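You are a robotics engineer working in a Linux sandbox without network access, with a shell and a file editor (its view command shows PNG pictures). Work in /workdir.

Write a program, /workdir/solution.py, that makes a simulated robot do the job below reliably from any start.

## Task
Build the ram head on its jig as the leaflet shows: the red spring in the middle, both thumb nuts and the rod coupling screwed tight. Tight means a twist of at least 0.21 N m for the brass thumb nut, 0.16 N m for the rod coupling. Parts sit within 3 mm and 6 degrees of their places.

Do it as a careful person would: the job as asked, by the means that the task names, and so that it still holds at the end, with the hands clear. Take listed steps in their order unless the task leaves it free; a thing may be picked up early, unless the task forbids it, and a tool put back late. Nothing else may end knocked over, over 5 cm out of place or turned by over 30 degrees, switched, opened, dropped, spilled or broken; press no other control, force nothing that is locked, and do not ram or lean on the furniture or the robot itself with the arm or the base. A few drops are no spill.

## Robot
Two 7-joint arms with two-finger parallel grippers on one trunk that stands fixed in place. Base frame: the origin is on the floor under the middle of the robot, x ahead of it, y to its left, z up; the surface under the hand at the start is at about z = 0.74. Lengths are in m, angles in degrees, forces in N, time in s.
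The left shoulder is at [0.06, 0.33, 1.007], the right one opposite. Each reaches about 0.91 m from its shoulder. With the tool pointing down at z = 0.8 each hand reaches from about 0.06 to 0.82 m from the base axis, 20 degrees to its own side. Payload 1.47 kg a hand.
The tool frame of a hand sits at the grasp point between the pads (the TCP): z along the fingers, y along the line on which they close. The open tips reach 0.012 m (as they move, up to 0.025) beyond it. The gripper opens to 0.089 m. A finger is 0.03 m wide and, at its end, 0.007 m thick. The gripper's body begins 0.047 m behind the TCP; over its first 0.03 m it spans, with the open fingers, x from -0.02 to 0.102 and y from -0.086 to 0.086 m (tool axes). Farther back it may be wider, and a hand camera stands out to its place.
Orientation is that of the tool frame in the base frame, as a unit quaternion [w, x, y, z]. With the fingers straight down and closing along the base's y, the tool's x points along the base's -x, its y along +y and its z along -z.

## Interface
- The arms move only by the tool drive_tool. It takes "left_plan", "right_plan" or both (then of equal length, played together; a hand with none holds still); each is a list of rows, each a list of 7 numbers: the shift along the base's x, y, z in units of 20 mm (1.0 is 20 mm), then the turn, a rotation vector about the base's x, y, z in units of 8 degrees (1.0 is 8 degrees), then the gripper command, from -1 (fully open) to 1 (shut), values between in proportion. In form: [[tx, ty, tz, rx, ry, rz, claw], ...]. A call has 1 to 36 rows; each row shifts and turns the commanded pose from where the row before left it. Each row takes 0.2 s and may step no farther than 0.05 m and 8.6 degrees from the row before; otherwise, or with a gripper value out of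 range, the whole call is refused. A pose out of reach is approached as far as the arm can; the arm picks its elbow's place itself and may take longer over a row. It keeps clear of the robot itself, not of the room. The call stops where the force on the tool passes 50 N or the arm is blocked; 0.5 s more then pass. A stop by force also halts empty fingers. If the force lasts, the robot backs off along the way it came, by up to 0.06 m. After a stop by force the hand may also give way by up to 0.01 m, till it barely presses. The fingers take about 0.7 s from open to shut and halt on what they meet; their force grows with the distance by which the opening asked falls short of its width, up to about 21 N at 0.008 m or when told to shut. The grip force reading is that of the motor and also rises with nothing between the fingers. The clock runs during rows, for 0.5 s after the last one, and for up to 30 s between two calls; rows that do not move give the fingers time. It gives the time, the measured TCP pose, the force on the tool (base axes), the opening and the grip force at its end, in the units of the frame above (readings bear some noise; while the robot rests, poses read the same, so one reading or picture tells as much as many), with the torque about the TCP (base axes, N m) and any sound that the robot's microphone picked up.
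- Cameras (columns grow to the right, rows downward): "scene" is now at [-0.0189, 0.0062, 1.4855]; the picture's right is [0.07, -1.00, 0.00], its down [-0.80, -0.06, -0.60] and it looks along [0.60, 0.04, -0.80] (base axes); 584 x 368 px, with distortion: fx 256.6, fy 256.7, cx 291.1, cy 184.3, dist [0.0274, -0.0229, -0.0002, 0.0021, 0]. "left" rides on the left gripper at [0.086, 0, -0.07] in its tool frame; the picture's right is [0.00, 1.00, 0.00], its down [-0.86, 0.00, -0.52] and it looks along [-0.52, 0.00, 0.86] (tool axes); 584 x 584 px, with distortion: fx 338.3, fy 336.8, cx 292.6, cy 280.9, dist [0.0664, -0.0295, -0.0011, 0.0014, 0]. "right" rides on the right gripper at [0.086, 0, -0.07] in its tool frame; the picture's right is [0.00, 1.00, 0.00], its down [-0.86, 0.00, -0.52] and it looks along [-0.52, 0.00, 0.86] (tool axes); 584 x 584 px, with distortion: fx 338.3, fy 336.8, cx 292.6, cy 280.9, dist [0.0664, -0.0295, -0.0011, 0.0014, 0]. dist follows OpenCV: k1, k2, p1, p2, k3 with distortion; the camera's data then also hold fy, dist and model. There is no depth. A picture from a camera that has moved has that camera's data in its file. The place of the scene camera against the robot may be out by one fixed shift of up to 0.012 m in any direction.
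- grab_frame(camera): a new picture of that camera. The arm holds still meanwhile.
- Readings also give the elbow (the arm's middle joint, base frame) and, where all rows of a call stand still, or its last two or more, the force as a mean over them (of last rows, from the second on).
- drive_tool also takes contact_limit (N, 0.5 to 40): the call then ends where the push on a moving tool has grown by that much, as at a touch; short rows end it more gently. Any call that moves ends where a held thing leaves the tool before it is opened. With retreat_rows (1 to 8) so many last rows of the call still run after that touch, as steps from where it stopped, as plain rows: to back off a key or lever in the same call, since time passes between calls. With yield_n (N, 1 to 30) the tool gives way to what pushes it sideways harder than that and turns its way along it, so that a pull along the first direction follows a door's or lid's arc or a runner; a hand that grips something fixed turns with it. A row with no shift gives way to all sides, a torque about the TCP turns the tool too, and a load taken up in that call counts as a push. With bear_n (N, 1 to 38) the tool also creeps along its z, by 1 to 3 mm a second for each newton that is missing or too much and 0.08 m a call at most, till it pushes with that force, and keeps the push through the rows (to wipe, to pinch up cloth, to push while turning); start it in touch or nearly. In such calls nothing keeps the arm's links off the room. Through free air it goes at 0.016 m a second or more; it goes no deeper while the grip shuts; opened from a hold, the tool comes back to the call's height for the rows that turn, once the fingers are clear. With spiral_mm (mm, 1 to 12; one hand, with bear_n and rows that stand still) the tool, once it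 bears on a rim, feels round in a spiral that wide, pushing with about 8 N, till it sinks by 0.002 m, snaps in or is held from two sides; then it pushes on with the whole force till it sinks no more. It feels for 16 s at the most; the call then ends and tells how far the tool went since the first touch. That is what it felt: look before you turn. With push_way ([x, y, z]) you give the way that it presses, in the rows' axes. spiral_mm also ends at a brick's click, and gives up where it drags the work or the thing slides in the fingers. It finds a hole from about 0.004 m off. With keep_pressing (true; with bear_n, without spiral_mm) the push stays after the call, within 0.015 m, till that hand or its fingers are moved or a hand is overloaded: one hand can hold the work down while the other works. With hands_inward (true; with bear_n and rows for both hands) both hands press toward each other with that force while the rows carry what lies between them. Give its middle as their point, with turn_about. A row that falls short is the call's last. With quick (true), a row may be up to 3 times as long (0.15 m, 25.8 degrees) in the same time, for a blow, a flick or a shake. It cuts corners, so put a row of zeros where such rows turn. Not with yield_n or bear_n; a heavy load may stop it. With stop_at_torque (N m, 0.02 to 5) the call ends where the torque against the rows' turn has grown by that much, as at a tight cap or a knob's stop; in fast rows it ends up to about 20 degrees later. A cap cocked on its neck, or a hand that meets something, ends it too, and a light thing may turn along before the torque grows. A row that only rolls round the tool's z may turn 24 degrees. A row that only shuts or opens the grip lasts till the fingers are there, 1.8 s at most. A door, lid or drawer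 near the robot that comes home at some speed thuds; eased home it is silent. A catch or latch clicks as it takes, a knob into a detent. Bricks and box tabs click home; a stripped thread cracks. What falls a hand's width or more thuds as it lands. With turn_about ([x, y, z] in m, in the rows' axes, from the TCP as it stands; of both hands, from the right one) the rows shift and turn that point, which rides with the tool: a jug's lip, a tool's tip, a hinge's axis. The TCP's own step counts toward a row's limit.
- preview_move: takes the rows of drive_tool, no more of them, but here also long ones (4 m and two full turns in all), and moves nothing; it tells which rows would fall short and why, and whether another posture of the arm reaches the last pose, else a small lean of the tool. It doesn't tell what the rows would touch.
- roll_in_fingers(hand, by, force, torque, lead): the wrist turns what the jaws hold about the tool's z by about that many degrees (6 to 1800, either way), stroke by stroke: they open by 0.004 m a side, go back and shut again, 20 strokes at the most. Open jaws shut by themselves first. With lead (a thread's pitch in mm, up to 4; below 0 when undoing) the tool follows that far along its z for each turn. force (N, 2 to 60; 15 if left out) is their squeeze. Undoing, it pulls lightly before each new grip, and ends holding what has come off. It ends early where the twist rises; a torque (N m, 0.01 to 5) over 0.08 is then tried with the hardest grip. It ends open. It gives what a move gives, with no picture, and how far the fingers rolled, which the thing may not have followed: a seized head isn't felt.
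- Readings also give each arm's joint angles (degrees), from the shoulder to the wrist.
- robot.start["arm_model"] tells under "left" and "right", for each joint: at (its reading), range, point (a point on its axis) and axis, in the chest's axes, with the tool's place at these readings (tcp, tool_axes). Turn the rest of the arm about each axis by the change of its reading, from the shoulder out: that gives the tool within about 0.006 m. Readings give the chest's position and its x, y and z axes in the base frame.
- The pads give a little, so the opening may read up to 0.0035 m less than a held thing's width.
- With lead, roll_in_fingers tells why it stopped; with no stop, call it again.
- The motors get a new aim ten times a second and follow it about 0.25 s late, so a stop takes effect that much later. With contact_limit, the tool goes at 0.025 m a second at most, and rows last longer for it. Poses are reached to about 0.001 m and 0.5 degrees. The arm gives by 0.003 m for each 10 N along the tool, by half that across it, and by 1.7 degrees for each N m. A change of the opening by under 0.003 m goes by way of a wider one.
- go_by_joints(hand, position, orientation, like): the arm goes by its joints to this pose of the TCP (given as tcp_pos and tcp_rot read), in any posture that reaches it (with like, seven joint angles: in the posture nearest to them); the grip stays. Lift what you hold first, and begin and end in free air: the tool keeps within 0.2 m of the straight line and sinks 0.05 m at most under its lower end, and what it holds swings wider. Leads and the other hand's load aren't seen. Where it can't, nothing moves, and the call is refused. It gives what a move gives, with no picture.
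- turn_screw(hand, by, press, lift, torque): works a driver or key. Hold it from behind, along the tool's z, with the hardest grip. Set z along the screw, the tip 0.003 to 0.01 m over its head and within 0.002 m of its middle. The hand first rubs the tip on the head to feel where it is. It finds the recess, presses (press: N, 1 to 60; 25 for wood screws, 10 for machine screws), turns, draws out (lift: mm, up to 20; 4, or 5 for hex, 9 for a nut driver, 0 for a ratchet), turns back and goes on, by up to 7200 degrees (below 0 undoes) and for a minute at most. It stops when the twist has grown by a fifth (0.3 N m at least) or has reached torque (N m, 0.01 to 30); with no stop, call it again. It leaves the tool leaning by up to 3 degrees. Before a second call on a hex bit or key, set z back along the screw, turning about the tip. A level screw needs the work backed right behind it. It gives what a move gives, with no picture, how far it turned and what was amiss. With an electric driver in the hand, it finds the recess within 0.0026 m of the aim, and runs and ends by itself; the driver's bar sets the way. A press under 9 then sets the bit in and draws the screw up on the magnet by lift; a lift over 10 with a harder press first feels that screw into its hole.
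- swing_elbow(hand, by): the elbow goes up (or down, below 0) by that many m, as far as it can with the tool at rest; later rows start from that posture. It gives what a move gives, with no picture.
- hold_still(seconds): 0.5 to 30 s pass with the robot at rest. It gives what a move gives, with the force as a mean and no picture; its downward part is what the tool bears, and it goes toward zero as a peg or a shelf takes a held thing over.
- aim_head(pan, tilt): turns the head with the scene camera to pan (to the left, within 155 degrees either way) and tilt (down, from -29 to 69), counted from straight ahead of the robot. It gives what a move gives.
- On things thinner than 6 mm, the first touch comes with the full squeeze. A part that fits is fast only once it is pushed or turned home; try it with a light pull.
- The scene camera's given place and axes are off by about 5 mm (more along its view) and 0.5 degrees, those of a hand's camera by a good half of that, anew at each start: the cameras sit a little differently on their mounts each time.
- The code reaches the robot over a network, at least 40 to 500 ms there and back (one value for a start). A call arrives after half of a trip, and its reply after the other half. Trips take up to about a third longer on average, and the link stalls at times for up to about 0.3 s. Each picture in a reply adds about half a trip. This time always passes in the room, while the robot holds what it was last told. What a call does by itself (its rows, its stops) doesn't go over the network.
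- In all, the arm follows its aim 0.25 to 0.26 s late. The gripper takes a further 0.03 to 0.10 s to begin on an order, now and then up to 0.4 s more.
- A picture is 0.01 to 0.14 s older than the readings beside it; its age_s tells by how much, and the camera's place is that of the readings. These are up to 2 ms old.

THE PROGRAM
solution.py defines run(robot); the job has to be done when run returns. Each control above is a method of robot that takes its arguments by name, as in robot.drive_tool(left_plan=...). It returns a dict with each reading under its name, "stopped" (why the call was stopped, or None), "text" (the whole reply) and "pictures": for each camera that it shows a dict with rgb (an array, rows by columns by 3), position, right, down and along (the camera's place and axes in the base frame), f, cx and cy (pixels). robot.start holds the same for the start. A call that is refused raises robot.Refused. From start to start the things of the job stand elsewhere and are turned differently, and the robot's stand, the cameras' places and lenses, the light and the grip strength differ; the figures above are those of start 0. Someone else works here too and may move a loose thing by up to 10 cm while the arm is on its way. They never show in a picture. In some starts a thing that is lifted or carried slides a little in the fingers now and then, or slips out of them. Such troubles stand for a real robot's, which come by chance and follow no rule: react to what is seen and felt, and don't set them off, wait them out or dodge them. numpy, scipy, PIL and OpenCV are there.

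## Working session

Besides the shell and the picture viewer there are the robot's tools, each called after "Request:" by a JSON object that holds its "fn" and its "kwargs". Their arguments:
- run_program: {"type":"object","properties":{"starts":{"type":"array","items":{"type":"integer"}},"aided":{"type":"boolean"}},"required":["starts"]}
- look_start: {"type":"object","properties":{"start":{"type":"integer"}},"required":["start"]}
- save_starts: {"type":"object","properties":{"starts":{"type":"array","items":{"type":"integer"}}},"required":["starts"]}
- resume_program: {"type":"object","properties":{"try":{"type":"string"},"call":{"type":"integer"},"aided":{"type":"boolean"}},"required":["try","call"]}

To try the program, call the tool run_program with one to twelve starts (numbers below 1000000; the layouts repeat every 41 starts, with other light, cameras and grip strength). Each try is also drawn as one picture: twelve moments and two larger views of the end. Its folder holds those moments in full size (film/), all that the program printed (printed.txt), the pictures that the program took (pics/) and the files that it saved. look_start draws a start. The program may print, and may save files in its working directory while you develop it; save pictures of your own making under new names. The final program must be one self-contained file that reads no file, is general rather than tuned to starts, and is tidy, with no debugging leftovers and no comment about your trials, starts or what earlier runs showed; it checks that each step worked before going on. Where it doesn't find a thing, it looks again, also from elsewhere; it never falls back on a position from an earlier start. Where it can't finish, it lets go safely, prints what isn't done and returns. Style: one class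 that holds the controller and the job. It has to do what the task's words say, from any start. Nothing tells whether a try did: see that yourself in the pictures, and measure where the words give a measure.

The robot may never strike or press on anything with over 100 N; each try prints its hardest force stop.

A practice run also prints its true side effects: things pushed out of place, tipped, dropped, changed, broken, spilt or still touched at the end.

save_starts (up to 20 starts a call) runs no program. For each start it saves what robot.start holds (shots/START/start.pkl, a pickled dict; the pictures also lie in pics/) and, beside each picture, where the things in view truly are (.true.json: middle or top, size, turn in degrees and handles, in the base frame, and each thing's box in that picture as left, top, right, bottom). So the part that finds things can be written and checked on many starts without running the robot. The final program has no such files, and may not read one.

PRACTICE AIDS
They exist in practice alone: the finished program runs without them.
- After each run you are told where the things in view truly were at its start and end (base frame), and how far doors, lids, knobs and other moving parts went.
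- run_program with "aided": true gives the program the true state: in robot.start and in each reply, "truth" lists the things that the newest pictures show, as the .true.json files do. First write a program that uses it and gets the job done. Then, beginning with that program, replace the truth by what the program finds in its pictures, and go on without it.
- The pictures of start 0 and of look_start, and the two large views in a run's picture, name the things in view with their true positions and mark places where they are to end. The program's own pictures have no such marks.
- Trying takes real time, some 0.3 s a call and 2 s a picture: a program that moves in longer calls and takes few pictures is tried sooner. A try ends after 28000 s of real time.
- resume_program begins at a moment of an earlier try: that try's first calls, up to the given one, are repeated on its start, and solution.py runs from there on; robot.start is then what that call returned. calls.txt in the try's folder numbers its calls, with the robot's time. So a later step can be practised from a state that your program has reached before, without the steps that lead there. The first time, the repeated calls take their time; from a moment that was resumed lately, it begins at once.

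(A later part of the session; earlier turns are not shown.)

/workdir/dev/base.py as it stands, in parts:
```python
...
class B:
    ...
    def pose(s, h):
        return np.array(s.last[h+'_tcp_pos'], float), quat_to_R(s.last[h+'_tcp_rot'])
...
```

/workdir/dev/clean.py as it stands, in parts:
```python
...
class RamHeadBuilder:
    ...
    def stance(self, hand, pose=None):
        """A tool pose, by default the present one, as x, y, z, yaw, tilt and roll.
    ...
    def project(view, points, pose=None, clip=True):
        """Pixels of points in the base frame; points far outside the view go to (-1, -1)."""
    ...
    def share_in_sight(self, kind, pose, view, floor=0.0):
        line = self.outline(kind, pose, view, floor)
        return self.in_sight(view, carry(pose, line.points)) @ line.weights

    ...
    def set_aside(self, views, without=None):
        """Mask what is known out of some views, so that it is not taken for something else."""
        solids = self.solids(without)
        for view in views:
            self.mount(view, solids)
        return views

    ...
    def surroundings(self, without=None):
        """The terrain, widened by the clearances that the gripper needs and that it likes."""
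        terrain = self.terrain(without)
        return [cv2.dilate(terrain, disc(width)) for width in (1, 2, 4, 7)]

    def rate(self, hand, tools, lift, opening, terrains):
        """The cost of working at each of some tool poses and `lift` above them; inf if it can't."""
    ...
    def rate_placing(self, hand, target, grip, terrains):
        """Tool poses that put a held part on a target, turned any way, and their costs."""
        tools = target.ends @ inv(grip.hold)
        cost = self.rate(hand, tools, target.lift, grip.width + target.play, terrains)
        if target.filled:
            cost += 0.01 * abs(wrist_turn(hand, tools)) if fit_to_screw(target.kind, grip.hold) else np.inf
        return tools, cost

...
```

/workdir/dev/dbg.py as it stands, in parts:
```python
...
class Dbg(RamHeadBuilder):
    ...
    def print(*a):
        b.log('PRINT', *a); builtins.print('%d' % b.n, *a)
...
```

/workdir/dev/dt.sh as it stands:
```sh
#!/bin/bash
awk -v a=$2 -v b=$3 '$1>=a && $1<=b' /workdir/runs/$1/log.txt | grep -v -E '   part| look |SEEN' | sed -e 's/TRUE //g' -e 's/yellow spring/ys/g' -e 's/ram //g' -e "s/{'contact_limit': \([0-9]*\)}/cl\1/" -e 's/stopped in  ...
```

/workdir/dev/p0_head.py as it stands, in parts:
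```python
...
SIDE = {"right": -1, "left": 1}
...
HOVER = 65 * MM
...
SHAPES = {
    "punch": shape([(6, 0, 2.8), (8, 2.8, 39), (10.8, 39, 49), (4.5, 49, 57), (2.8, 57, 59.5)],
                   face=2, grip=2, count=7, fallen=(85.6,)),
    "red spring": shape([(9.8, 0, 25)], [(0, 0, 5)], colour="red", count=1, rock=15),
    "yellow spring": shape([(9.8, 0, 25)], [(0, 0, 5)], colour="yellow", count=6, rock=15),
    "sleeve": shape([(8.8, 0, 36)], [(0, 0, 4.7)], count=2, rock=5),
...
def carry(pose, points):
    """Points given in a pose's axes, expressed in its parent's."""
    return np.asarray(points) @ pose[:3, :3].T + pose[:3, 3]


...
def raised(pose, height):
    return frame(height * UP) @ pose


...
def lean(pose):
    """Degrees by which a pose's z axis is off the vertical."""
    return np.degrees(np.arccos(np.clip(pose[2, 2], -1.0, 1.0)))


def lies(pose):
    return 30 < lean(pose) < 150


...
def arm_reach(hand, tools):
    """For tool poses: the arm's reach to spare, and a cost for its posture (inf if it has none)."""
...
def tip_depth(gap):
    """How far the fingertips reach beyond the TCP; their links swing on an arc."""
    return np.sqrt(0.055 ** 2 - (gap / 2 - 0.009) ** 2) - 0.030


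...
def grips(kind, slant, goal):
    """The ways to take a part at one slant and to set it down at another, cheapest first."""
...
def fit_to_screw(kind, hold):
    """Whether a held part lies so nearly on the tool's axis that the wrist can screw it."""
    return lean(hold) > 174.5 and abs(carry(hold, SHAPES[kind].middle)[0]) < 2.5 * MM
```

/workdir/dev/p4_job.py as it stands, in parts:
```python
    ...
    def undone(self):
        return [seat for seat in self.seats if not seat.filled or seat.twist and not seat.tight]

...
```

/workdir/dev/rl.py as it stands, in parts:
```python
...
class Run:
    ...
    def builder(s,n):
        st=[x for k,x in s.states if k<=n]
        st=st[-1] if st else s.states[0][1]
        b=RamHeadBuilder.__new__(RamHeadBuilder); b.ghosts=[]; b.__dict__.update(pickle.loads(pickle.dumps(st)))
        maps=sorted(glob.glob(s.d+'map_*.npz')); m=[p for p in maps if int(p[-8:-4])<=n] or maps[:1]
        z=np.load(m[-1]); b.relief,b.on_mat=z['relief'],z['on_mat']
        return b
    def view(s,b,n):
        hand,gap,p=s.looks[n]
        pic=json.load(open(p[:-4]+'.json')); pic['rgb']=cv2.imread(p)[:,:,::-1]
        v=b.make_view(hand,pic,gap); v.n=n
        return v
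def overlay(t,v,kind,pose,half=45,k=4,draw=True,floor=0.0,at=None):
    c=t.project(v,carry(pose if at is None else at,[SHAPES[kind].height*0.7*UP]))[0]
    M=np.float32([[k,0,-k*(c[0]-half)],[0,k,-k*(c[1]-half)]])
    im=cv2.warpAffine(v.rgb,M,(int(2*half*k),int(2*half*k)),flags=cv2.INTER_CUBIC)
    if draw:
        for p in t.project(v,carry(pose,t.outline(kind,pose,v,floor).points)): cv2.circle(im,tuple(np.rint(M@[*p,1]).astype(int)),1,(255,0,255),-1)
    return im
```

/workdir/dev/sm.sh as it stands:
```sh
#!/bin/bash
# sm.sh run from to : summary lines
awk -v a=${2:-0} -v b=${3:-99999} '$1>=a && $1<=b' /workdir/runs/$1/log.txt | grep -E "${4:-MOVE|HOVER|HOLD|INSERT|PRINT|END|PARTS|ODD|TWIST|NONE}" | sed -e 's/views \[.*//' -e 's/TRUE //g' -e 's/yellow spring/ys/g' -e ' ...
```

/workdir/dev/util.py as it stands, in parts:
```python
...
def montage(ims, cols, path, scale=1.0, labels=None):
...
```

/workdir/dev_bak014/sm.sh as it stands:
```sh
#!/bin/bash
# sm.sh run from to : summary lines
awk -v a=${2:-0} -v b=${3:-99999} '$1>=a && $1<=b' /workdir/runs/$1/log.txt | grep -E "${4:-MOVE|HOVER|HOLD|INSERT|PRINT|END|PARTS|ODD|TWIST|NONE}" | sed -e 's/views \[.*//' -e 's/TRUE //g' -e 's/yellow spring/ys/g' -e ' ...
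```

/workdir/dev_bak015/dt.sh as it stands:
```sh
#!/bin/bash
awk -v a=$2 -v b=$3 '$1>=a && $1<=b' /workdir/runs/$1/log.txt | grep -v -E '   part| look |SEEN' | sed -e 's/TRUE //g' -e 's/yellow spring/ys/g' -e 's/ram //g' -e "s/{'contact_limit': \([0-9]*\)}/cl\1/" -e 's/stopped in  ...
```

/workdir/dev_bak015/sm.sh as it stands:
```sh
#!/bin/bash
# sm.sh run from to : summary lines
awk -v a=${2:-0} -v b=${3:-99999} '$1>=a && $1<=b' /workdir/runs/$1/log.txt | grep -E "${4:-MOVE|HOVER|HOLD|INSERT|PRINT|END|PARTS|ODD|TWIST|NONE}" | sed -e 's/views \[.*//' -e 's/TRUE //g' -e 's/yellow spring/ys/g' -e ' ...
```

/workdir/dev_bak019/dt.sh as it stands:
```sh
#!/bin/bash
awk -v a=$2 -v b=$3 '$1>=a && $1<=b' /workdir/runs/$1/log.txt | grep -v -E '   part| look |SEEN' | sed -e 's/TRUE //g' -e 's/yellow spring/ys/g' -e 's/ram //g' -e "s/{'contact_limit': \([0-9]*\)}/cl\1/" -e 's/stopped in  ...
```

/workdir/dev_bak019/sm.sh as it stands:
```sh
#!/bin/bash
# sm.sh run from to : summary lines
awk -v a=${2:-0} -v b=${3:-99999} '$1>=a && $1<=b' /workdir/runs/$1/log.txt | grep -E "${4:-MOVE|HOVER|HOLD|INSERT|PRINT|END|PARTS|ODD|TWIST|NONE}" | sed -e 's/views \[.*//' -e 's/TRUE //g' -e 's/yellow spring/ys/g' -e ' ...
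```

```bash
cd /workdir/dev; echo == 84; ./dt.sh 020_start84 690 712 220; echo == 85; ./sm.sh 020_start85 715 800 "MOVE|HOVER|HOLD|INSERT|PRINT|PARTS|ODD|SEEN sl|FORCED|HUNT"
```

```text
== 84
 691 1382.2 HOVER thumb nut score 1.12 col 1.00 shift [0.3 0.3 0. ] brass thumb nut err [0.3 0.8 0.9] tilt 0
 692 1385.1 . drive right 3 cl6 [ 0.8022 -0.138 0.7944] [-170.3 16.1 -0.3] gap 0.0405 F [0.0 0.3 0.9] J [13 63 4 54 -6 48 8] E [ 0.34 -0.26 1.1 ] 
 693 1386.5 . drive right 2 cl6 [ 0.802 -0.1406 0.7726] [-170.3 16. -0.1] gap 0.0405 F [0.1 -0.3 -0.4] J [13 65 4 54 -6 46 8] E [ 0.34 -0.27 1.08] 
 694 1388.0 . drive right 1 [ 0.802 -0.1406 0.7728] [-169.8 16. -0.2] gap 0.0275 F [0.8 0.2 -0.5] J [13 65 4 54 -6 46 7] E [ 0.34 -0.26 1.09] 
 695 1389.9 . drive right 6 [ 0.8024 -0.1411 0.8891] [-169.8 16. -0.2] foot [ 95.3 -210.3 116.3] gap 0.0275 F [-0.3 -0.6 -0.6] J [13 57 4 48 -5 59 6] E [ 0.33 -0.26 1.12] 
 696 1391.9 . drive right 6 [0.7095 0.0091 0.9058] [-179.7 16.1 0.2] foot [ 2.5 -60.7 133. ] gap 0.0275 F [0.4 0.1 -0.4] J [30 47 -1 62 -9 57 34] E [ 0.28 -0.21 1.17] 
 698 1393.1 HOLD thumb nut score 0.38/0.39 d [-0.3 0. -0.7] a 2.2 prior brass thumb nut err [ 0.8 -0.6 0.8] tilt 1
 699 1394.2 . drive right 1 cl5 [0.7061 0.0069 0.9043] [-179.6 16.2 0.1] foot [ -0.8 -62.8 131.5] gap 0.0275 F [0.7 -0.4 -0.2] J [30 46 -1 65 -9 55 34] E [ 0.27 -0.21 1.17] 
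 700 1395.3 . drive right 1 cl5 [0.7066 0.0073 0.892 ] [-179.7 16.1 0.2] foot [ -0.4 -62.5 119.2] gap 0.0275 F [-0.2 0.1 -0.2] J [30 47 -1 65 -9 54 34] E [ 0.28 -0.2 1.17] 
 701 1397.0 . drive right 1 cl8 [0.707 0.0075 0.8848] [-179.7 16.1 0.2] foot [ 0. -62.3 112. ] gap 0.0275 F [0.2 0.2 -0.8] J [30 47 -1 66 -9 53 34] E [ 0.28 -0.21 1.17] 
 702 1398.4 . drive right 1 cl4 [0.7079 0.008 0.8744] [-179.6 16.1 0.1] foot [ 0.9 -61.7 101.6] gap 0.0269 F [-0.3 0.5 0.2] J [30 48 -1 66 -9 52 34] E [ 0.28 -0.2 1.16] STOP 1 (right hand): touch
 702 1398.4 INSERT thumb nut True calls 4 rest [0.9 0.3 6.6]
 703 1400.3 . drive right 1 [0.7079 0.008 0.8756] [-179.6 16.2 0.1] gap 0.0316 F [0.0 0.3 0.4] J [30 48 -1 66 -9 52 34] E [ 0.28 -0.2 1.16] 
 704 1401.4 . drive right 2 [0.7064 0.0089 0.9038] [-179.6 16.1 0.1] gap 0.0316 F [-1.2 -0.5 0.4] J [30 46 -1 64 -9 56 34] E [ 0.28 -0.21 1.17] 
 706 1402.5 PRINT Setback: no grip was found for screwing the thumb nut
 707 1410.6 . drive right 16 [ 0.4732 -0.4948 0.9921] [-180. 12. 0.] gap 0.0889 F [0.3 -0.6 -0.1] J [-1 -15 -21 130 -1 52 -22] E [ 0.03 -0.35 1.3 ] 
 710 1413.9 . drive right 6 [ 0.4729 -0.3041 0.9989] [-180. 11.9 0.3] gap 0.0889 F [-0.2 0.1 -0.5] J [6 -21 -2 136 -2 53 6] E [ 0.01 -0.34 1.3 ] 
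== 85
 716 1395.8 INSERT sleeve True calls 4 rest [ 0. -0.1 0.2]
 720 1399.5 SEEN sleeve score 0.56 col 1.00 d [0.6 0.2 0.5] ys err [ 20.4 -25.7 -4. ] tilt 0
 720 1399.5 MOVE sleeve #15 right SEAT cost 4.3 from [ 0.716 -0.023 0.786] yaw -180 tilt 20 to [0.61 0.032 0.838] yaw -150 tilt 20 across -9 depth -2.0 (48s, real 2263)
 724 1435.7 HOVER sleeve score 0.91 col 1.00 shift [ 1.2 -0.5 0. ] spacer sleeve err [ 1.7 -0.2 0. ] tilt 0
 729 1444.3 FORCED DROP sleeve part 0.90 foot [0.6205 0.0259 0.8708]
 731 1446.9 PRINT Setback: the part slipped out of the fingers
 775 1511.4 SEEN sleeve score 0.00 col 0.00 d [0. 0. 0.] NONE ys err [-20.8 26.3 -4. ] tilt 0
 778 1517.0 SEEN sleeve score 0.36 col 0.82 d [-0.1 -0.2 0.9] ys err [20.2 26.3 -4. ] tilt 0
 778 1517.0 ODDspacer sleeve [0.725, -0.072, 0.749] tilt 90
 778 1517.0 PARTS 30s jig [ 0.6103 -0.0297 0.74 ] yaw 0.08 missing {} 
 778 1517.0 MOVE back plate #16 left SEAT cost 0.1 from [0.732 0.292 0.776] yaw 256 tilt 0 to [ 0.61 -0.03 0.864] yaw 270 tilt 0 across 0 depth 6.5 (0s, real 2399)
 782 1524.5 HOVER back plate score 1.14 col 1.00 shift [-0.8 0.2 0. ] back plate err [-0.9 0.5 0.3] tilt 0
 789 1536.1 HOLD back plate score 0.37/0.37 d [ 0.2 -0. -0.8] a 0.2 prior back plate err [-0. 0.7 0.2] tilt 0
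 793 1541.5 INSERT back plate True calls 4 rest [-0.4 -0.1 -0.7]
 797 1544.8 MOVE thumb nut #17 right SEAT cost 0.7 from [ 0.622 -0.269 0.769] yaw -170 tilt 0 to [ 0.61 -0.092 0.864] yaw -150 tilt 0 across 0 depth 6.5 (2s, real 2436)
```

```bash
cd /workdir/dev; echo == 89; ./sm.sh 020_start89 860 1090 "MOVE|HOVER|HOLD|INSERT|PRINT|PARTS|ODD|FORCED|HUNT"; echo == 100; ./sm.sh 020_start100 825 1340 "MOVE|HOVER|HOLD|INSERT|PRINT|ODD|FORCED|HUNT" | cut -c1-150
```

```text
== 89
 860 1743.2 MOVE thumb nut #18 right SEAT cost 3.1 from [ 0.854 -0.176 0.774] yaw -160 tilt 30 to [ 0.707 -0.019 0.869] yaw -150 tilt 30 across -9 depth 3.5 (1s, real 2809)
 864 1749.3 HOVER thumb nut score 1.15 col 1.00 shift [0.2 0.1 0. ] brass thumb nut err [-0.9 -0.2 0.7] tilt 0
 868 1756.6 PRINT Setback: the part slipped out of the fingers
 906 1803.8 ODDbrass thumb nut [0.858, -0.224, 0.748] tilt 180
 906 1803.8 PARTS 9s jig [ 0.7094 -0.0798 0.7407] yaw -0.05 missing {} 
 906 1803.8 MOVE thumb nut #18 right SEAT cost 3.2 from [ 0.856 -0.224 0.774] yaw -170 tilt 25 to [ 0.709 -0.018 0.869] yaw -180 tilt 25 across -9 depth 3.5 (0s, real 2890)
 911 1827.0 HOVER thumb nut score 0.97 col 1.00 shift [1.6 0.7 0. ] brass thumb nut err [0.3 0.6 0.7] tilt 180
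 911 1827.0 MOVE thumb nut #18 right stop 180>105 w27 p14 cost 4.5 from [ 0.847 -0.229 0.771] yaw -150 tilt 55 to [0.471 0.018 0.773] yaw -120 tilt -20 across -14 depth 1.0 (0s, real 2911)
 915 1832.7 HOVER thumb nut score 1.03 col 1.00 shift [-0. -0.3 0. ] brass thumb nut err [-1. 0.1 0.7] tilt 180
 923 1846.9 HOLD thumb nut score 0.33/0.37 d [-0.3 -0. -0.5] a 3.6 prior brass thumb nut err [0.1 0.7 0.2] tilt 105
 927 1853.5 MOVE thumb nut #18 left stop 90>15 w27 p14 cost 4.4 from [ 0.453 -0.012 0.773] yaw 60 tilt -20 to [ 0.47 -0.068 0.771] yaw 50 tilt 55 across -6 depth 2.0 (1s, real 2942)
 932 1863.7 HOVER thumb nut score 0.19 col 1.00 shift [-12.3 10. 0. ] brass thumb nut err [ 8.8 -4.8 0.1] tilt 90
 932 1863.7 PRINT Setback: the thumb nut is not where it was seen
 970 1911.7 ODDbrass thumb nut [0.44, 0.017, 0.754] tilt 90
 970 1911.7 PARTS 9s jig [ 0.7094 -0.0798 0.7407] yaw -0.05 missing {} 
 970 1911.7 ODD thumb nut [0.4396 0.0157 0.7454] lean 0 score 0.61
 970 1911.7 MOVE thumb nut #18 right SEAT cost 0.8 from [0.438 0.014 0.777] yaw -130 tilt 7 to [ 0.708 -0.02 0.867] yaw -130 tilt 7 across 0 depth 3.5 (1s, real 3019)
 973 1927.2 HOVER thumb nut score 0.69 col 1.00 shift [-0.1 0.6 0. ] brass thumb nut err [-0.5 -0.7 -0.6] tilt 90
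 973 1927.2 MOVE thumb nut #18 right stop 180>105 w27 p14 cost 5.3 from [0.444 0.005 0.776] yaw -60 tilt 55 to [0.449 0.018 0.773] yaw -60 tilt -20 across -14 depth 1.0 (1s, real 3030)
 976 1932.8 HOVER thumb nut score 0.48 col 0.56 shift [1.2 2.4 0. ] brass thumb nut err [-0.8 0.8 -0.6] tilt 90
 980 1938.9 PRINT Setback: the fingers did not shut on the thumb nut
1021 1997.5 ODDbrass thumb nut [0.441, 0.014, 0.754] tilt 90
1021 1997.5 PARTS 8s jig [ 0.7094 -0.0798 0.7407] yaw -0.05 missing {} 
1021 1997.5 ODD thumb nut [0.4385 0.0129 0.7437] lean 0 score 0.62
1021 1997.5 MOVE thumb nut #18 left SEAT cost 1.2 from [0.436 0.015 0.775] yaw 130 tilt 9 to [ 0.707 -0.016 0.867] yaw 150 tilt 9 across 0 depth 3.5 (2s, real 3126)
1024 2013.4 HOVER thumb nut score 0.54 col 0.69 shift [1.1 0.1 0. ] brass thumb nut err [-1.4 -1. -2.3] tilt 90
1024 2013.4 MOVE thumb nut #18 left stop 180>105 w27 p14 cost 5.4 from [0.447 0.021 0.774] yaw 50 tilt 55 to [ 0.442 -0.011 0.773] yaw 30 tilt -20 across -14 depth 1.0 (1s, real 3142)
1027 2018.3 HOVER thumb nut score 0.55 col 0.69 shift [0.8 0.9 0. ] brass thumb nut err [-0.9 -1. -2.3] tilt 90
1031 2024.9 PRINT Setback: the fingers did not shut on the thumb nut
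1072 2082.3 ODDbrass thumb nut [0.442, 0.013, 0.754] tilt 90
1072 2082.3 PARTS 10s jig [ 0.7094 -0.0798 0.7407] yaw -0.05 missing {} 
1072 2082.3 MOVE thumb nut #18 right SEAT cost 0.8 from [0.438 0.009 0.772] yaw -120 tilt 7 to [ 0.708 -0.02 0.867] yaw -130 tilt 7 across 0 depth 3.5 (1s, real 3245)
1075 2097.9 HOVER thumb nut score 0.63 col 1.00 shift [-0.1 -0.3 0. ] brass thumb nut err [-2.5 -2.1 -5.3] tilt 90
1075 2097.9 MOVE thumb nut #18 right stop 180>105 w27 p14 cost 5.4 from [0.429 0.017 0.771] yaw -220 tilt 55 to [ 0.474 -0.016 0.773] yaw -230 tilt -20 across -14 depth 1.0 (1s, real 3260)
1080 2105.3 HOVER thumb nut score 0.51 col 0.62 shift [3.4 4. 0. ] punch err [-227.7 93.3 -34.3] tilt 0
1080 2105.3 MOVE thumb nut #18 right stop 180>105 w27 p14 cost 5.1 from [0.432 0.021 0.771] yaw -220 tilt 55 to [ 0.474 -0.016 0.773] yaw -230 tilt -20 across -14 depth 1.0 (0s, real 3269)
1083 2107.9 HOVER thumb nut score 0.48 col 0.62 shift [ 0.1 -0.1 0. ] punch err [-227.6 93.2 -34.3] tilt 0
1087 2114.2 PRINT Setback: the fingers did not shut on the thumb nut
1087 2114.2 PRINT Traceback (most recent call last):
== 100
 828 1962.6 HOVER coupling score 0.83 col 1.00 shift [-0.8 -0.4 0. ] punch err [ 135.9 -311.4 -25.6] tilt 0
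 833 1973.0 FORCED DROP coupling part 0.77 foot [ 0.6457 -0.2116 0.8917]
 835 1975.9 PRINT Setback: the part slipped out of the fingers
 895 2080.7 HUNT coupling [0.905 0.302 0.749] r 0.035 
 905 2113.0 HUNT coupling [ 0.61 -0.13 0.845] r 0.120 
 915 2161.8 HUNT coupling [0.538 0.124 0.749] r 0.130 
 915 2161.8 PRINT Setback: no loose coupling was found
 975 2296.8 HUNT coupling [0.902 0.305 0.749] r 0.033 
 986 2334.1 HUNT coupling [ 0.61 -0.13 0.845] r 0.120 
 996 2383.6 HUNT coupling [0.538 0.124 0.749] r 0.130 
 996 2383.6 PRINT Setback: no loose coupling was found
1056 2515.9 HUNT coupling [0.919 0.299 0.749] r 0.027 
1067 2550.2 HUNT coupling [ 0.61 -0.13 0.845] r 0.120 
1077 2599.8 HUNT coupling [0.538 0.124 0.749] r 0.130 
1077 2599.8 PRINT Setback: no loose coupling was found
1136 2729.2 HUNT coupling [0.903 0.302 0.749] r 0.036 
1147 2765.0 HUNT coupling [ 0.61 -0.13 0.845] r 0.120 
1157 2814.4 HUNT coupling [0.538 0.124 0.749] r 0.130 
1157 2814.4 PRINT Setback: no loose coupling was found
1216 2946.4 HUNT coupling [0.885 0.317 0.749] r 0.024 
1225 2975.6 HUNT coupling [0.919 0.299 0.749] r 0.027 
1236 3010.2 HUNT coupling [ 0.61 -0.13 0.845] r 0.120 
1246 3059.8 HUNT coupling [0.538 0.124 0.749] r 0.130 
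1246 3059.8 PRINT Setback: no loose coupling was found
1307 3199.9 HUNT coupling [0.581 0.228 0.749] r 0.024 
1316 3225.5 HUNT coupling [0.919 0.298 0.749] r 0.028 
1327 3259.9 HUNT coupling [ 0.61 -0.13 0.845] r 0.120 
1337 3308.7 HUNT coupling [0.538 0.124 0.749] r 0.130 
1337 3308.7 ODD coupling [ 0.5332 -0.1969 0.7708] lean 100 score 0.45
1337 3308.7 PRINT Setback: no way was found to bring a coupling to its seat
1337 3308.7 PRINT Traceback (most recent call last):
```

```bash
cd /workdir/dev; cat > f1.py <<'EOF'
from rl import *
r=Run('020_start84'); b=r.builder(743)
seat=b.undone()[0]; print(seat.kind,seat.pose[:3,3],seat.filled,seat.lift)
ter=b.surroundings(seat)
for hand in SIDE:
  for g in grips('thumb nut',0,0):
    if not fit_to_screw('thumb nut',g.hold): continue
    tools=seat.ends@inv(g.hold)
    s0,c0=arm_reach(hand,tools); s1,_=arm_reach(hand,raised(tools,seat.lift)); s2,_=arm_reach(hand,raised(tools,HOVER))
    i=np.where(np.isfinite(c0),s1,-1).argmax()
    if abs(tip_depth(g.width)-carry(g.hold,SHAPES['thumb nut'].middle)[2]-0.0065)<0.0003: print(hand,'tilt %.0f'%(180-lean(g.hold)),'spare',(1000*np.array([s0[i],s1[i],s2[i]])).round(1),'yaw',b.stance(hand,tools[i])[3].round(), 'put',b.rate_placing(hand,seat,g,ter)[1].min().round(1),'pick',b.rate(hand,tools,HOVER,g.width+g.play,ter).min().round(1))
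EOF
python3 f1.py; grep -l "no grip was found" ../runs/*/log.txt; grep -E "jig \[ ?0\.7" ../runs/01[4-9]*/log.txt | awk '{print $1}' | sort | uniq -c
```

```text
thumb nut [0.7096 0.0077 0.8359] True 0.036500000000000005
right tilt 0 spare [-15.7 -22.5 -29. ] yaw -280.0 put inf pick inf
right tilt 1 spare [-11.  -17.7 -24.2] yaw -150.0 put inf pick inf
right tilt 2 spare [ -6.2 -12.9 -19.4] yaw -150.0 put inf pick inf
right tilt 3 spare [ -1.5  -8.1 -14.6] yaw -150.0 put inf pick inf
right tilt 4 spare [ 3.3 -3.3 -9.8] yaw -150.0 put inf pick inf
right tilt 5 spare [ 8.   1.4 -5. ] yaw -150.0 put inf pick inf
right tilt 5 spare [  0.2  -6.4 -12.9] yaw -20.0 put inf pick inf
left tilt 0 spare [ -8.9 -15.7 -22.3] yaw 20.0 put inf pick inf
left tilt 1 spare [ -4.1 -10.9 -17.5] yaw 150.0 put inf pick inf
left tilt 2 spare [  0.7  -6.1 -12.7] yaw 150.0 put inf pick inf
left tilt 3 spare [ 5.4 -1.3 -7.9] yaw 150.0 put inf pick inf
left tilt 4 spare [10.1  3.5 -3.1] yaw 150.0 put 1.5 pick inf
left tilt 5 spare [14.8  8.2  1.7] yaw 150.0 put 1.0 pick inf
left tilt 5 spare [ 7.4  0.8 -5.8] yaw 20.0 put inf pick inf
../runs/020_start84/log.txt
     11 ../runs/014_start7/log.txt:
      1 ../runs/014_start7/log.txt:1018
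      9 ../runs/015_start43/log.txt:
```

```bash
cd /workdir/dev; cat > f2.py <<'EOF'
from rl import *
r=Run('020_start85'); b=r.builder(778)
seat=b.seats[15]; ims=[]
for n in (720,775,778):
    v=r.view(b,n)
    for s in (b.seats[14],seat):
        ims.append(overlay(b,v,'sleeve',s.pose,half=45,k=3,draw=(n==778 and s is seat)))
r=Run('020_start100'); b=r.builder(915)
ks=[k for k in r.looks if 835<k<880]
for k in ks:
    v=r.view(b,k); p=b.project(v,np.array([[0.627,-0.744,0.755]]))[0]
    if 0<p[0]<584 and 0<p[1]<584: print(k,p); im=v.rgb.copy(); cv2.circle(im,tuple(p.astype(int)),25,(255,0,255),1); ims.append(cv2.resize(im,(270,270)))
ims.append(cv2.resize(np.dstack([b.on_mat*255]*3).astype(np.uint8)[::-1,::-1],(270,270)))
montage(ims,4,'/tmp/m.png')
EOF
python3 f2.py
```

```text
(no output)
```

View /tmp/m.png

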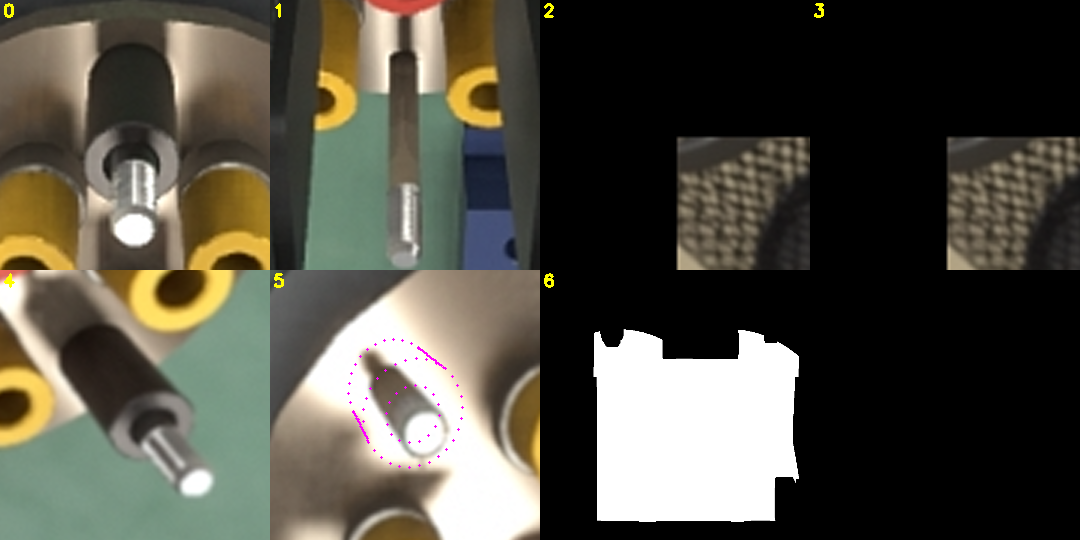

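```bash
cd /workdir/dev; echo == 97; ./sm.sh 020_start97 570 960 "MOVE|HOVER|PRINT|ODD|FORCED|cands" | cut -c1-200; echo == 85; ./dt.sh 020_start85 128 133 200;  ./dt.sh 020_start85 356 362 200; echo == 90;  ./sm.sh 020_start90 215 330 "MOVE|HOVER|PRINT|ODD|FORCED|HOLD|INSERT"
```

```text
== 97
 570 1134.2 HOVER ys score 1.21 col 1.00 shift [-0.1 -0.2 0. ] ys err [-0.9 0.2 1.3] tilt 0
 575 1146.8 FORCED DROP ys part 1.00 foot [ 0.5887 -0.046 0.8635]
 577 1149.8 PRINT Setback: the part slipped out of the fingers
 646 1274.1 cands 0.6 took [('yello', 0.79, 90, [0.589, -0.078, 0.802])] left [('yello', 0.79, 90, [0.589, -0.078, 0.802]), ('yello', 0.76, 86, [0.589, -0.078, 0.803]), ('yello', 0.75, 94, [
 646 1274.1 cands 0.45 took [] left [('yello', 0.79, 90, [0.589, -0.078, 0.802]), ('yello', 0.76, 86, [0.589, -0.078, 0.803]), ('yello', 0.75, 94, [0.589, -0.078, 0.803])]
 646 1274.1 ODDys [0.589, -0.077, 0.802] tilt 90
 646 1274.1 ODD ys [ 0.5896 -0.0654 0.8018] lean 90 score 0.79
 646 1274.1 MOVE ys #10 left stop 90>90 w25 p14 cost 4.7 from [ 0.589 -0.078 0.829] yaw 178 tilt 0 to [0.42 0. 0.777] yaw 170 tilt 0 across 0 depth -2.0 (7s, real 1962)
 649 1290.6 HOVER ys score 0.00 col 1.00 shift [0. 0. 0.] ys err [ 0.2 -0.9 -0.2] tilt 90
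 649 1290.6 PRINT Setback: the ys is not where it was seen
 719 1418.0 cands 0.6 took [('yello', 0.79, 90, [0.589, -0.078, 0.802])] left [('yello', 0.77, 90, [0.589, -0.078, 0.802]), ('yello', 0.75, 92, [0.589, -0.078, 0.803]), ('yello', 0.74, 87, [
 719 1418.0 cands 0.45 took [] left [('yello', 0.77, 90, [0.589, -0.078, 0.802]), ('yello', 0.75, 92, [0.589, -0.078, 0.803]), ('yello', 0.74, 87, [0.589, -0.078, 0.803])]
 719 1418.0 ODDys [0.589, -0.077, 0.802] tilt 90
 719 1418.0 ODD ys [ 0.5897 -0.0654 0.8018] lean 90 score 0.79
 719 1418.0 MOVE ys #10 left stop 90>90 w25 p14 cost 6.3 from [ 0.589 -0.078 0.829] yaw 178 tilt 0 to [0.42 0. 0.777] yaw 200 tilt 0 across 0 depth -2.0 (7s, real 2143)
 722 1435.2 HOVER ys score 0.00 col 1.00 shift [0. 0. 0.] ys err [ 0.2 -0.9 -0.2] tilt 90
 722 1435.2 PRINT Setback: the ys is not where it was seen
 793 1567.8 cands 0.6 took [('yello', 0.8, 90, [0.589, -0.078, 0.803])] left [('yello', 0.79, 90, [0.589, -0.078, 0.802]), ('yello', 0.79, 90, [0.589, -0.078, 0.802]), ('yello', 0.78, 92, [0
 793 1567.8 cands 0.45 took [] left [('yello', 0.79, 90, [0.589, -0.078, 0.802]), ('yello', 0.79, 90, [0.589, -0.078, 0.802]), ('yello', 0.78, 92, [0.589, -0.078, 0.803])]
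 793 1567.8 ODDys [0.589, -0.077, 0.802] tilt 90
 793 1567.8 ODD ys [ 0.5895 -0.0653 0.8029] lean 90 score 0.80
 793 1567.8 MOVE ys #10 left stop 90>90 w25 p14 cost 7.1 from [ 0.589 -0.078 0.83 ] yaw 178 tilt 0 to [0.42 0. 0.777] yaw 140 tilt 0 across 0 depth -2.0 (13s, real 2339)
 796 1586.9 HOVER ys score 0.00 col 1.00 shift [0. 0. 0.] ys err [ 0. -0.8 1. ] tilt 90
 796 1586.9 PRINT Setback: the ys is not where it was seen
 868 1709.9 cands 0.6 took [('yello', 0.77, 90, [0.589, -0.078, 0.802])] left [('yello', 0.78, 90, [0.589, -0.078, 0.802]), ('yello', 0.77, 89, [0.589, -0.078, 0.802]), ('yello', 0.71, 97, [
 868 1709.9 cands 0.45 took [] left [('yello', 0.78, 90, [0.589, -0.078, 0.802]), ('yello', 0.77, 89, [0.589, -0.078, 0.802]), ('yello', 0.71, 97, [0.589, -0.077, 0.805])]
 868 1709.9 ODDys [0.589, -0.077, 0.802] tilt 90
 868 1709.9 ODD ys [ 0.5889 -0.0905 0.8018] lean 90 score 0.77
 868 1709.9 MOVE ys #10 left stop 90>90 w25 p14 cost 7.4 from [ 0.589 -0.078 0.829] yaw 178 tilt 0 to [0.42 0. 0.777] yaw 230 tilt 0 across 0 depth -2.0 (8s, real 2536)
 871 1728.0 HOVER ys score 0.76 col 0.00 shift [-0.2 -0.1 0. ] ys err [-0.2 -1.1 -0.2] tilt 90
 871 1728.0 PRINT Setback: the ys is not where it was seen
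 943 1868.1 cands 0.6 took [('yello', 0.78, 90, [0.589, -0.078, 0.802])] left [('yello', 0.79, 90, [0.589, -0.078, 0.802]), ('yello', 0.78, 88, [0.589, -0.078, 0.803]), ('yello', 0.76, 94, [
 943 1868.1 cands 0.45 took [] left [('yello', 0.79, 90, [0.589, -0.078, 0.802]), ('yello', 0.78, 88, [0.589, -0.078, 0.803]), ('yello', 0.76, 94, [0.589, -0.078, 0.803])]
 943 1868.1 ODDys [0.589, -0.077, 0.802] tilt 90
 943 1868.1 ODD ys [ 0.5889 -0.0904 0.8018] lean 90 score 0.78
 943 1868.1 MOVE ys #10 left stop 90>90 w25 p14 cost 7.6 from [ 0.589 -0.078 0.829] yaw 178 tilt 0 to [0.42 0. 0.777] yaw 110 tilt 0 across 0 depth -2.0 (9s, real 2749)
 946 1887.3 HOVER ys score 0.74 col 1.00 shift [-0.3 -0.3 0. ] ys err [-0.2 -1.1 -0.2] tilt 90
 958 1908.2 MOVE ys #10 left SEAT cost 0.6 from [ 0.502 -0.123 0.778] yaw 50 tilt 0 to [ 0.589 -0.044 0.84 ] yaw 40 tilt 0 across 0 depth 0.0 (5s, real 2803)
== 85
 128 251.9 . drive left 6 [0.7224 0.1546 0.9802] [245.6 0.4 -0. ] gap 0.0891 F [0.3 0.1 0.6] J [9 57 22 30 -18 95 85] E [0.32 0.27 1.13] 
 129 254.9 . drive left 12 [0.8133 0.1358 0.9831] [165.4 29.9 0. ] gap 0.0891 F [0.0 0.2 0.4] J [-4 48 33 62 -31 47 14] E [0.31 0.32 1.17] 
 132 259.2 . drive left 12 [0.7323 0.1596 0.9755] [95.7 3.5 -0.1] gap 0.0891 F [0.0 -0.3 -0.4] J [6 62 35 24 -27 96 -65] E [0.33 0.27 1.11] 
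 133 260.0 . drive left 2 [0.7321 0.1599 0.9763] [94.6 3.6 -0.2] gap 0.0891 F [-0.5 -0.4 0.6] J [7 64 35 20 -28 98 -66] E [0.34 0.26 1.1 ] 
 133 260.0 PRINT Setback: the left arm fell short of its goal
 357 708.4 . drive right 4 [ 0.7381 -0.3405 0.998 ] [-261. 0. 0.] gap 0.0887 F [0.7 0.1 0.7] J [2 54 -11 30 9 96 78] E [ 0.33 -0.33 1.13] 
 358 711.4 . drive right 12 [ 0.8246 -0.3428 1.0007] [-180.8 30. 0.1] gap 0.0887 F [-0.5 -0.3 -0.1] J [-2 39 2 68 -2 43 1] E [ 0.29 -0.34 1.2 ] 
 361 715.8 . drive right 12 [ 0.7481 -0.3432 1.0001] [-114.4 5.1 -0. ] gap 0.0887 F [0.0 0.5 0.2] J [-5 60 13 21 -7 98 -66] E [ 0.34 -0.34 1.12] 
 362 716.5 . drive right 2 [ 0.7479 -0.3431 0.9998] [-113.3 4.5 0.2] gap 0.0887 F [-0.2 -0.2 0.2] J [-5 59 13 22 -7 98 -66] E [ 0.34 -0.34 1.11] 
 362 716.5 PRINT Setback: the right arm fell short of its goal
== 90
 217 555.5 MOVE punch #3 left SEAT cost 0.4 from [0.646 0.221 0.802] yaw 180 tilt 2 to [ 0.639 -0.044 0.824] yaw 200 tilt 2 across 0 depth 8.5 (2s, real 1081)
 221 563.3 HOVER punch score 0.72 col 1.00 shift [-0.4 0.1 0. ] punch err [-0.3 0.4 0.8] tilt 0
 228 576.0 HOLD punch score 0.26/0.26 d [ 0.1 -0. -0.9] a -0.7 prior punch err [ 0.4 -0.5 0.5] tilt 0
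 232 584.1 INSERT punch True calls 4 rest [-0.1 -0.6 -1. ]
 236 588.9 MOVE punch #4 left SEAT cost 0.4 from [0.655 0.176 0.802] yaw 220 tilt 2 to [ 0.618 -0.079 0.824] yaw 160 tilt 2 across 0 depth 8.5 (3s, real 1128)
 240 595.7 HOVER punch score 0.81 col 1.00 shift [-0.4 -0.5 0. ] punch err [-0.7 0.1 0.8] tilt 0
 247 607.6 HOLD punch score 0.39/0.38 d [-0.2 -0. 0.4] a 1.8 prior punch err [-0. 0.3 1.4] tilt 1
 267 638.1 INSERT punch False calls 20 rest [-2.6 0.8 22.7]
 267 638.1 PRINT Setback: the punch would not go down at its place
 272 644.1 HOLD punch score 0.12/0.15 d [-0.3 -0. 3.7] a -17.7 prior punch err [ 7.1 -3.1 -4.5] tilt 40
```

```bash
cd /workdir/dev; ./dt.sh 020_start90 247 300 215 | sed -e 's/ J \[.*E \[[^]]*\]//' | head -48; cat > f3.py <<'EOF'
from rl import *
r=Run('020_start97'); b=r.builder(646)
ims=[]
part=[p for p in b.loose if lies(p.pose)][0]
for n in (649,871,946):
    v=r.view(b,n); b.set_aside([v],part)
    print(n,b.share_in_sight(part.kind,part.pose,v))
    ims.append(overlay(b,v,part.kind,part.pose,half=90,k=1.5))
    w=Record(**vars(v)); w.rgb=(v.rgb*(0.3+0.7*(v.clear[...,None]>0))).astype(np.uint8); ims.append(overlay(b,w,part.kind,part.pose,half=90,k=1.5,draw=False))
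r=Run('020_start90'); b=r.builder(240)
for n in (247,272):
    ims.append(cv2.resize(r.view(b,n).rgb[200:540,120:460],(270,270)))
montage(ims,4,'/tmp/m.png')
EOF
python3 f3.py
```

```text
 247 607.6 HOLD punch score 0.39/0.38 d [-0.2 -0. 0.4] a 1.8 prior punch err [-0. 0.3 1.4] tilt 1
 248 611.0 . drive left 3 cl5 [ 0.6189 -0.0791 0.8762] [159.4 2.4 0.2] foot [-40.6 -0. 74.2] gap 0.0218 F [-0.1 0.8 -1.1] 
 249 612.2 . drive left 1 cl5 [ 0.6185 -0.0796 0.8694] [159.9 2.6 0. ] foot [-40.7 -0.4 67.4] gap 0.0218 F [-0.4 0.3 2.8] 
 250 613.7 . drive left 1 cl8 [ 0.6191 -0.0802 0.8689] [160. 2.9 0.4] foot [-40. -1.6 66.9] gap 0.0219 F [0.1 -0.5 0.9] STOP 1 (left hand): touch
 251 615.0 . drive left 3 cl4 [ 0.6188 -0.0802 0.8689] [160. 2.4 0. ] foot [-40.5 -1. 66.9] gap 0.0219 F [0.8 0.4 0.9] STOP 1 (left hand): touch
 252 616.5 . drive left 1 cl8 [ 0.6184 -0.0801 0.8687] [160. 2.8 0.1] foot [-40.6 -1.1 66.7] gap 0.0219 F [0.8 -0.4 0.4] STOP 1 (left hand): touch
 253 617.8 . drive left 3 cl4 [ 0.6189 -0.0801 0.8687] [160.1 2.5 0.4] foot [-40.5 -1.3 66.7] gap 0.0219 F [0.1 -0.6 0.4] STOP 1 (left hand): touch
 254 619.3 . drive left 1 cl8 [ 0.6191 -0.0797 0.8685] [160.1 2.6 0.2] foot [-40.2 -0.8 66.5] gap 0.0219 F [-1.0 -0.2 0.0] STOP 1 (left hand): touch
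 255 620.7 . drive left 3 cl4 [ 0.6189 -0.0796 0.8684] [160.2 2.7 0.1] foot [-40.2 -0.6 66.4] gap 0.0219 F [1.3 -0.4 -0.2] STOP 1 (left hand): touch
 256 622.2 . drive left 1 cl8 [ 0.6184 -0.0797 0.8683] [159.8 2.8 0.3] foot [-40.6 -0.9 66.3] gap 0.0219 F [-0.3 -0.1 0.8] STOP 1 (left hand): touch
 257 623.5 . drive left 3 cl4 [ 0.6185 -0.0799 0.8683] [160. 2.4 0. ] foot [-40.8 -0.7 66.3] gap 0.0219 F [0.0 0.2 0.6] STOP 1 (left hand): touch
 258 625.0 . drive left 1 cl8 [ 0.6183 -0.0795 0.8681] [160. 2.4 0. ] foot [-41. -0.3 66.1] gap 0.0219 F [-0.5 -0.1 -0.7] STOP 1 (left hand): touch
 259 626.4 . drive left 3 cl4 [ 0.6188 -0.0796 0.8682] [160. 2.4 0. ] foot [-40.5 -0.4 66.2] gap 0.0219 F [0.1 0.3 -0.2] STOP 1 (left hand): touch
 260 627.9 . drive left 1 cl8 [ 0.6191 -0.0791 0.8675] [160. 2.4 -0.1] foot [-40.2 0.2 65.5] gap 0.0219 F [0.4 0.7 1.2] STOP 1 (left hand): touch
 261 629.2 . drive left 3 cl4 [ 0.6181 -0.0792 0.8675] [159.8 2.5 0. ] foot [-41.2 -0. 65.5] gap 0.0219 F [0.5 -0.3 0.2] STOP 1 (left hand): touch
 262 630.8 . drive left 1 cl8 [ 0.6234 -0.0794 0.8639] [160.1 2.7 -0.3] foot [-35.5 -0. 61.9] gap 0.0219 F [0.1 0.4 -0.7] STOP 1 (left hand): touch
 263 632.2 . drive left 3 cl4 [ 0.6241 -0.0796 0.8626] [160.1 2.7 -0.3] foot [-34.8 -0.2 60.6] gap 0.0219 F [-1.0 0.8 -0.9] STOP 1 (left hand): touch
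 264 633.5 . drive left 1 cl8 [ 0.6132 -0.0786 0.8572] [160.1 2.7 -0.3] foot [-45.7 0.8 55.2] gap 0.0219 F [0.2 0.9 -0.6] 
 265 635.0 . drive left 2 cl4 [ 0.6133 -0.0789 0.8505] [160.1 2.7 -0.3] foot [-45.6 0.5 48.5] gap 0.0219 F [-0.6 0.1 -0.9] STOP 1 (left hand): touch
 266 636.5 . drive left 2 cl8 [ 0.6143 -0.0793 0.8503] [160.1 2.7 -0.3] foot [-44.6 0.1 48.3] gap 0.0219 F [-0.5 -0.1 -1.0] STOP 2 (left hand): touch
 267 638.1 . drive left 2 cl8 [ 0.6144 -0.0784 0.8467] [160.1 3.2 -0.2] foot [-44.1 0.8 44.7] gap 0.0219 F [-0.2 0.3 0.0] STOP 2 (left hand): touch
 267 638.1 INSERT punch False calls 20 rest [-2.6 0.8 22.7]
 267 638.1 PRINT Setback: the punch would not go down at its place
 268 639.7 . drive left 2 [ 0.6125 -0.0775 0.8735] [160.1 2.5 -0.1] foot [-46.7 1.8 71.5] gap 0.0219 F [0.3 -0.7 -1.2] 
 269 641.8 . drive left 6 [ 0.4598 -0.0007 0.8728] [159.6 2.3 -0.4] foot [-199.6 79. 70.8] gap 0.0219 F [-0.6 0.1 -0.9] 
 270 642.8 . drive left 1 cl8 [0.46 0.0002 0.8675] [159.6 1.9 0.2] foot [-200. 79.4 65.5] gap 0.0219 F [0.0 0.2 -0.4] 
 272 644.1 HOLD punch score 0.12/0.15 d [-0.3 -0. 3.7] a -17.7 prior punch err [ 7.1 -3.1 -4.5] tilt 40
 273 647.7 . drive left 3 cl4 [0.4597 0.0011 0.8134] [160. 2.2 0.2] foot [-199.9 80.2 11.4] gap 0.0219 F [0.3 -0.2 -1.6] 
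 274 649.1 . drive left 1 cl3 [0.4605 0.0007 0.7996] [159.9 2.2 0.2] foot [-199.1 79.8 -2.4] gap 0.0219 F [-0.6 -0.5 -0.3] 
 275 650.4 . drive left 1 [0.4605 0.0007 0.7998] [159.9 2.2 0.2] gap 0.0357 F [0.5 -0.1 0.6] 
 276 652.0 . drive left 4 [0.4606 0.0003 0.8669] [159.9 2.2 0.2] gap 0.0357 F [0.1 0.5 0.2] 
 277 655.8 . drive left 14 [0.4386 0.5083 0.9918] [179.5 11.7 -0.2] gap 0.0883 F [1.0 -0.4 -0.6] 
 280 659.7 . drive left 6 [0.4393 0.3163 0.9935] [180. 11.9 0. ] gap 0.0883 F [-0.6 0.2 -0.6] 
 283 663.7 . drive left 6 [0.4402 0.1255 0.9915] [180. 11.9 0. ] gap 0.0883 F [1.2 -0.5 1.1] 
 286 667.6 . drive left 6 [0.6386 0.126 0.9737] [180.2 34.9 -0. ] gap 0.0883 F [0.2 -0.6 -0.7] 
 289 671.6 . drive left 6 [0.6415 0.3181 0.9707] [179.6 35.2 0. ] gap 0.0883 F [-0.6 -0.4 -0.3] 
 292 675.6 . drive left 6 [0.6391 0.5062 0.9734] [179.7 35.2 -0.1] gap 0.0883 F [0.0 0.2 -0.5] 
 295 681.1 . drive left 14 [0.3287 0.4521 1.0498] [90.1 -0.1 -0.2] gap 0.0883 F [-0.1 -0.2 0.4] 
 296 685.2 . drive right 12 [ 0.44 -0.4331 0.9928] [-180. 11.8 0.1] gap 0.0883 F [0.9 -0.4 -0.6] 
 299 689.3 . drive right 6 [ 0.4415 -0.2415 0.9924] [-180.1 12.2 -0.1] gap 0.0883 F [0.3 -0.6 0.3] 
649 0.34584400727885484
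871 0.35976762963476533
946 0.36893832115564873
```

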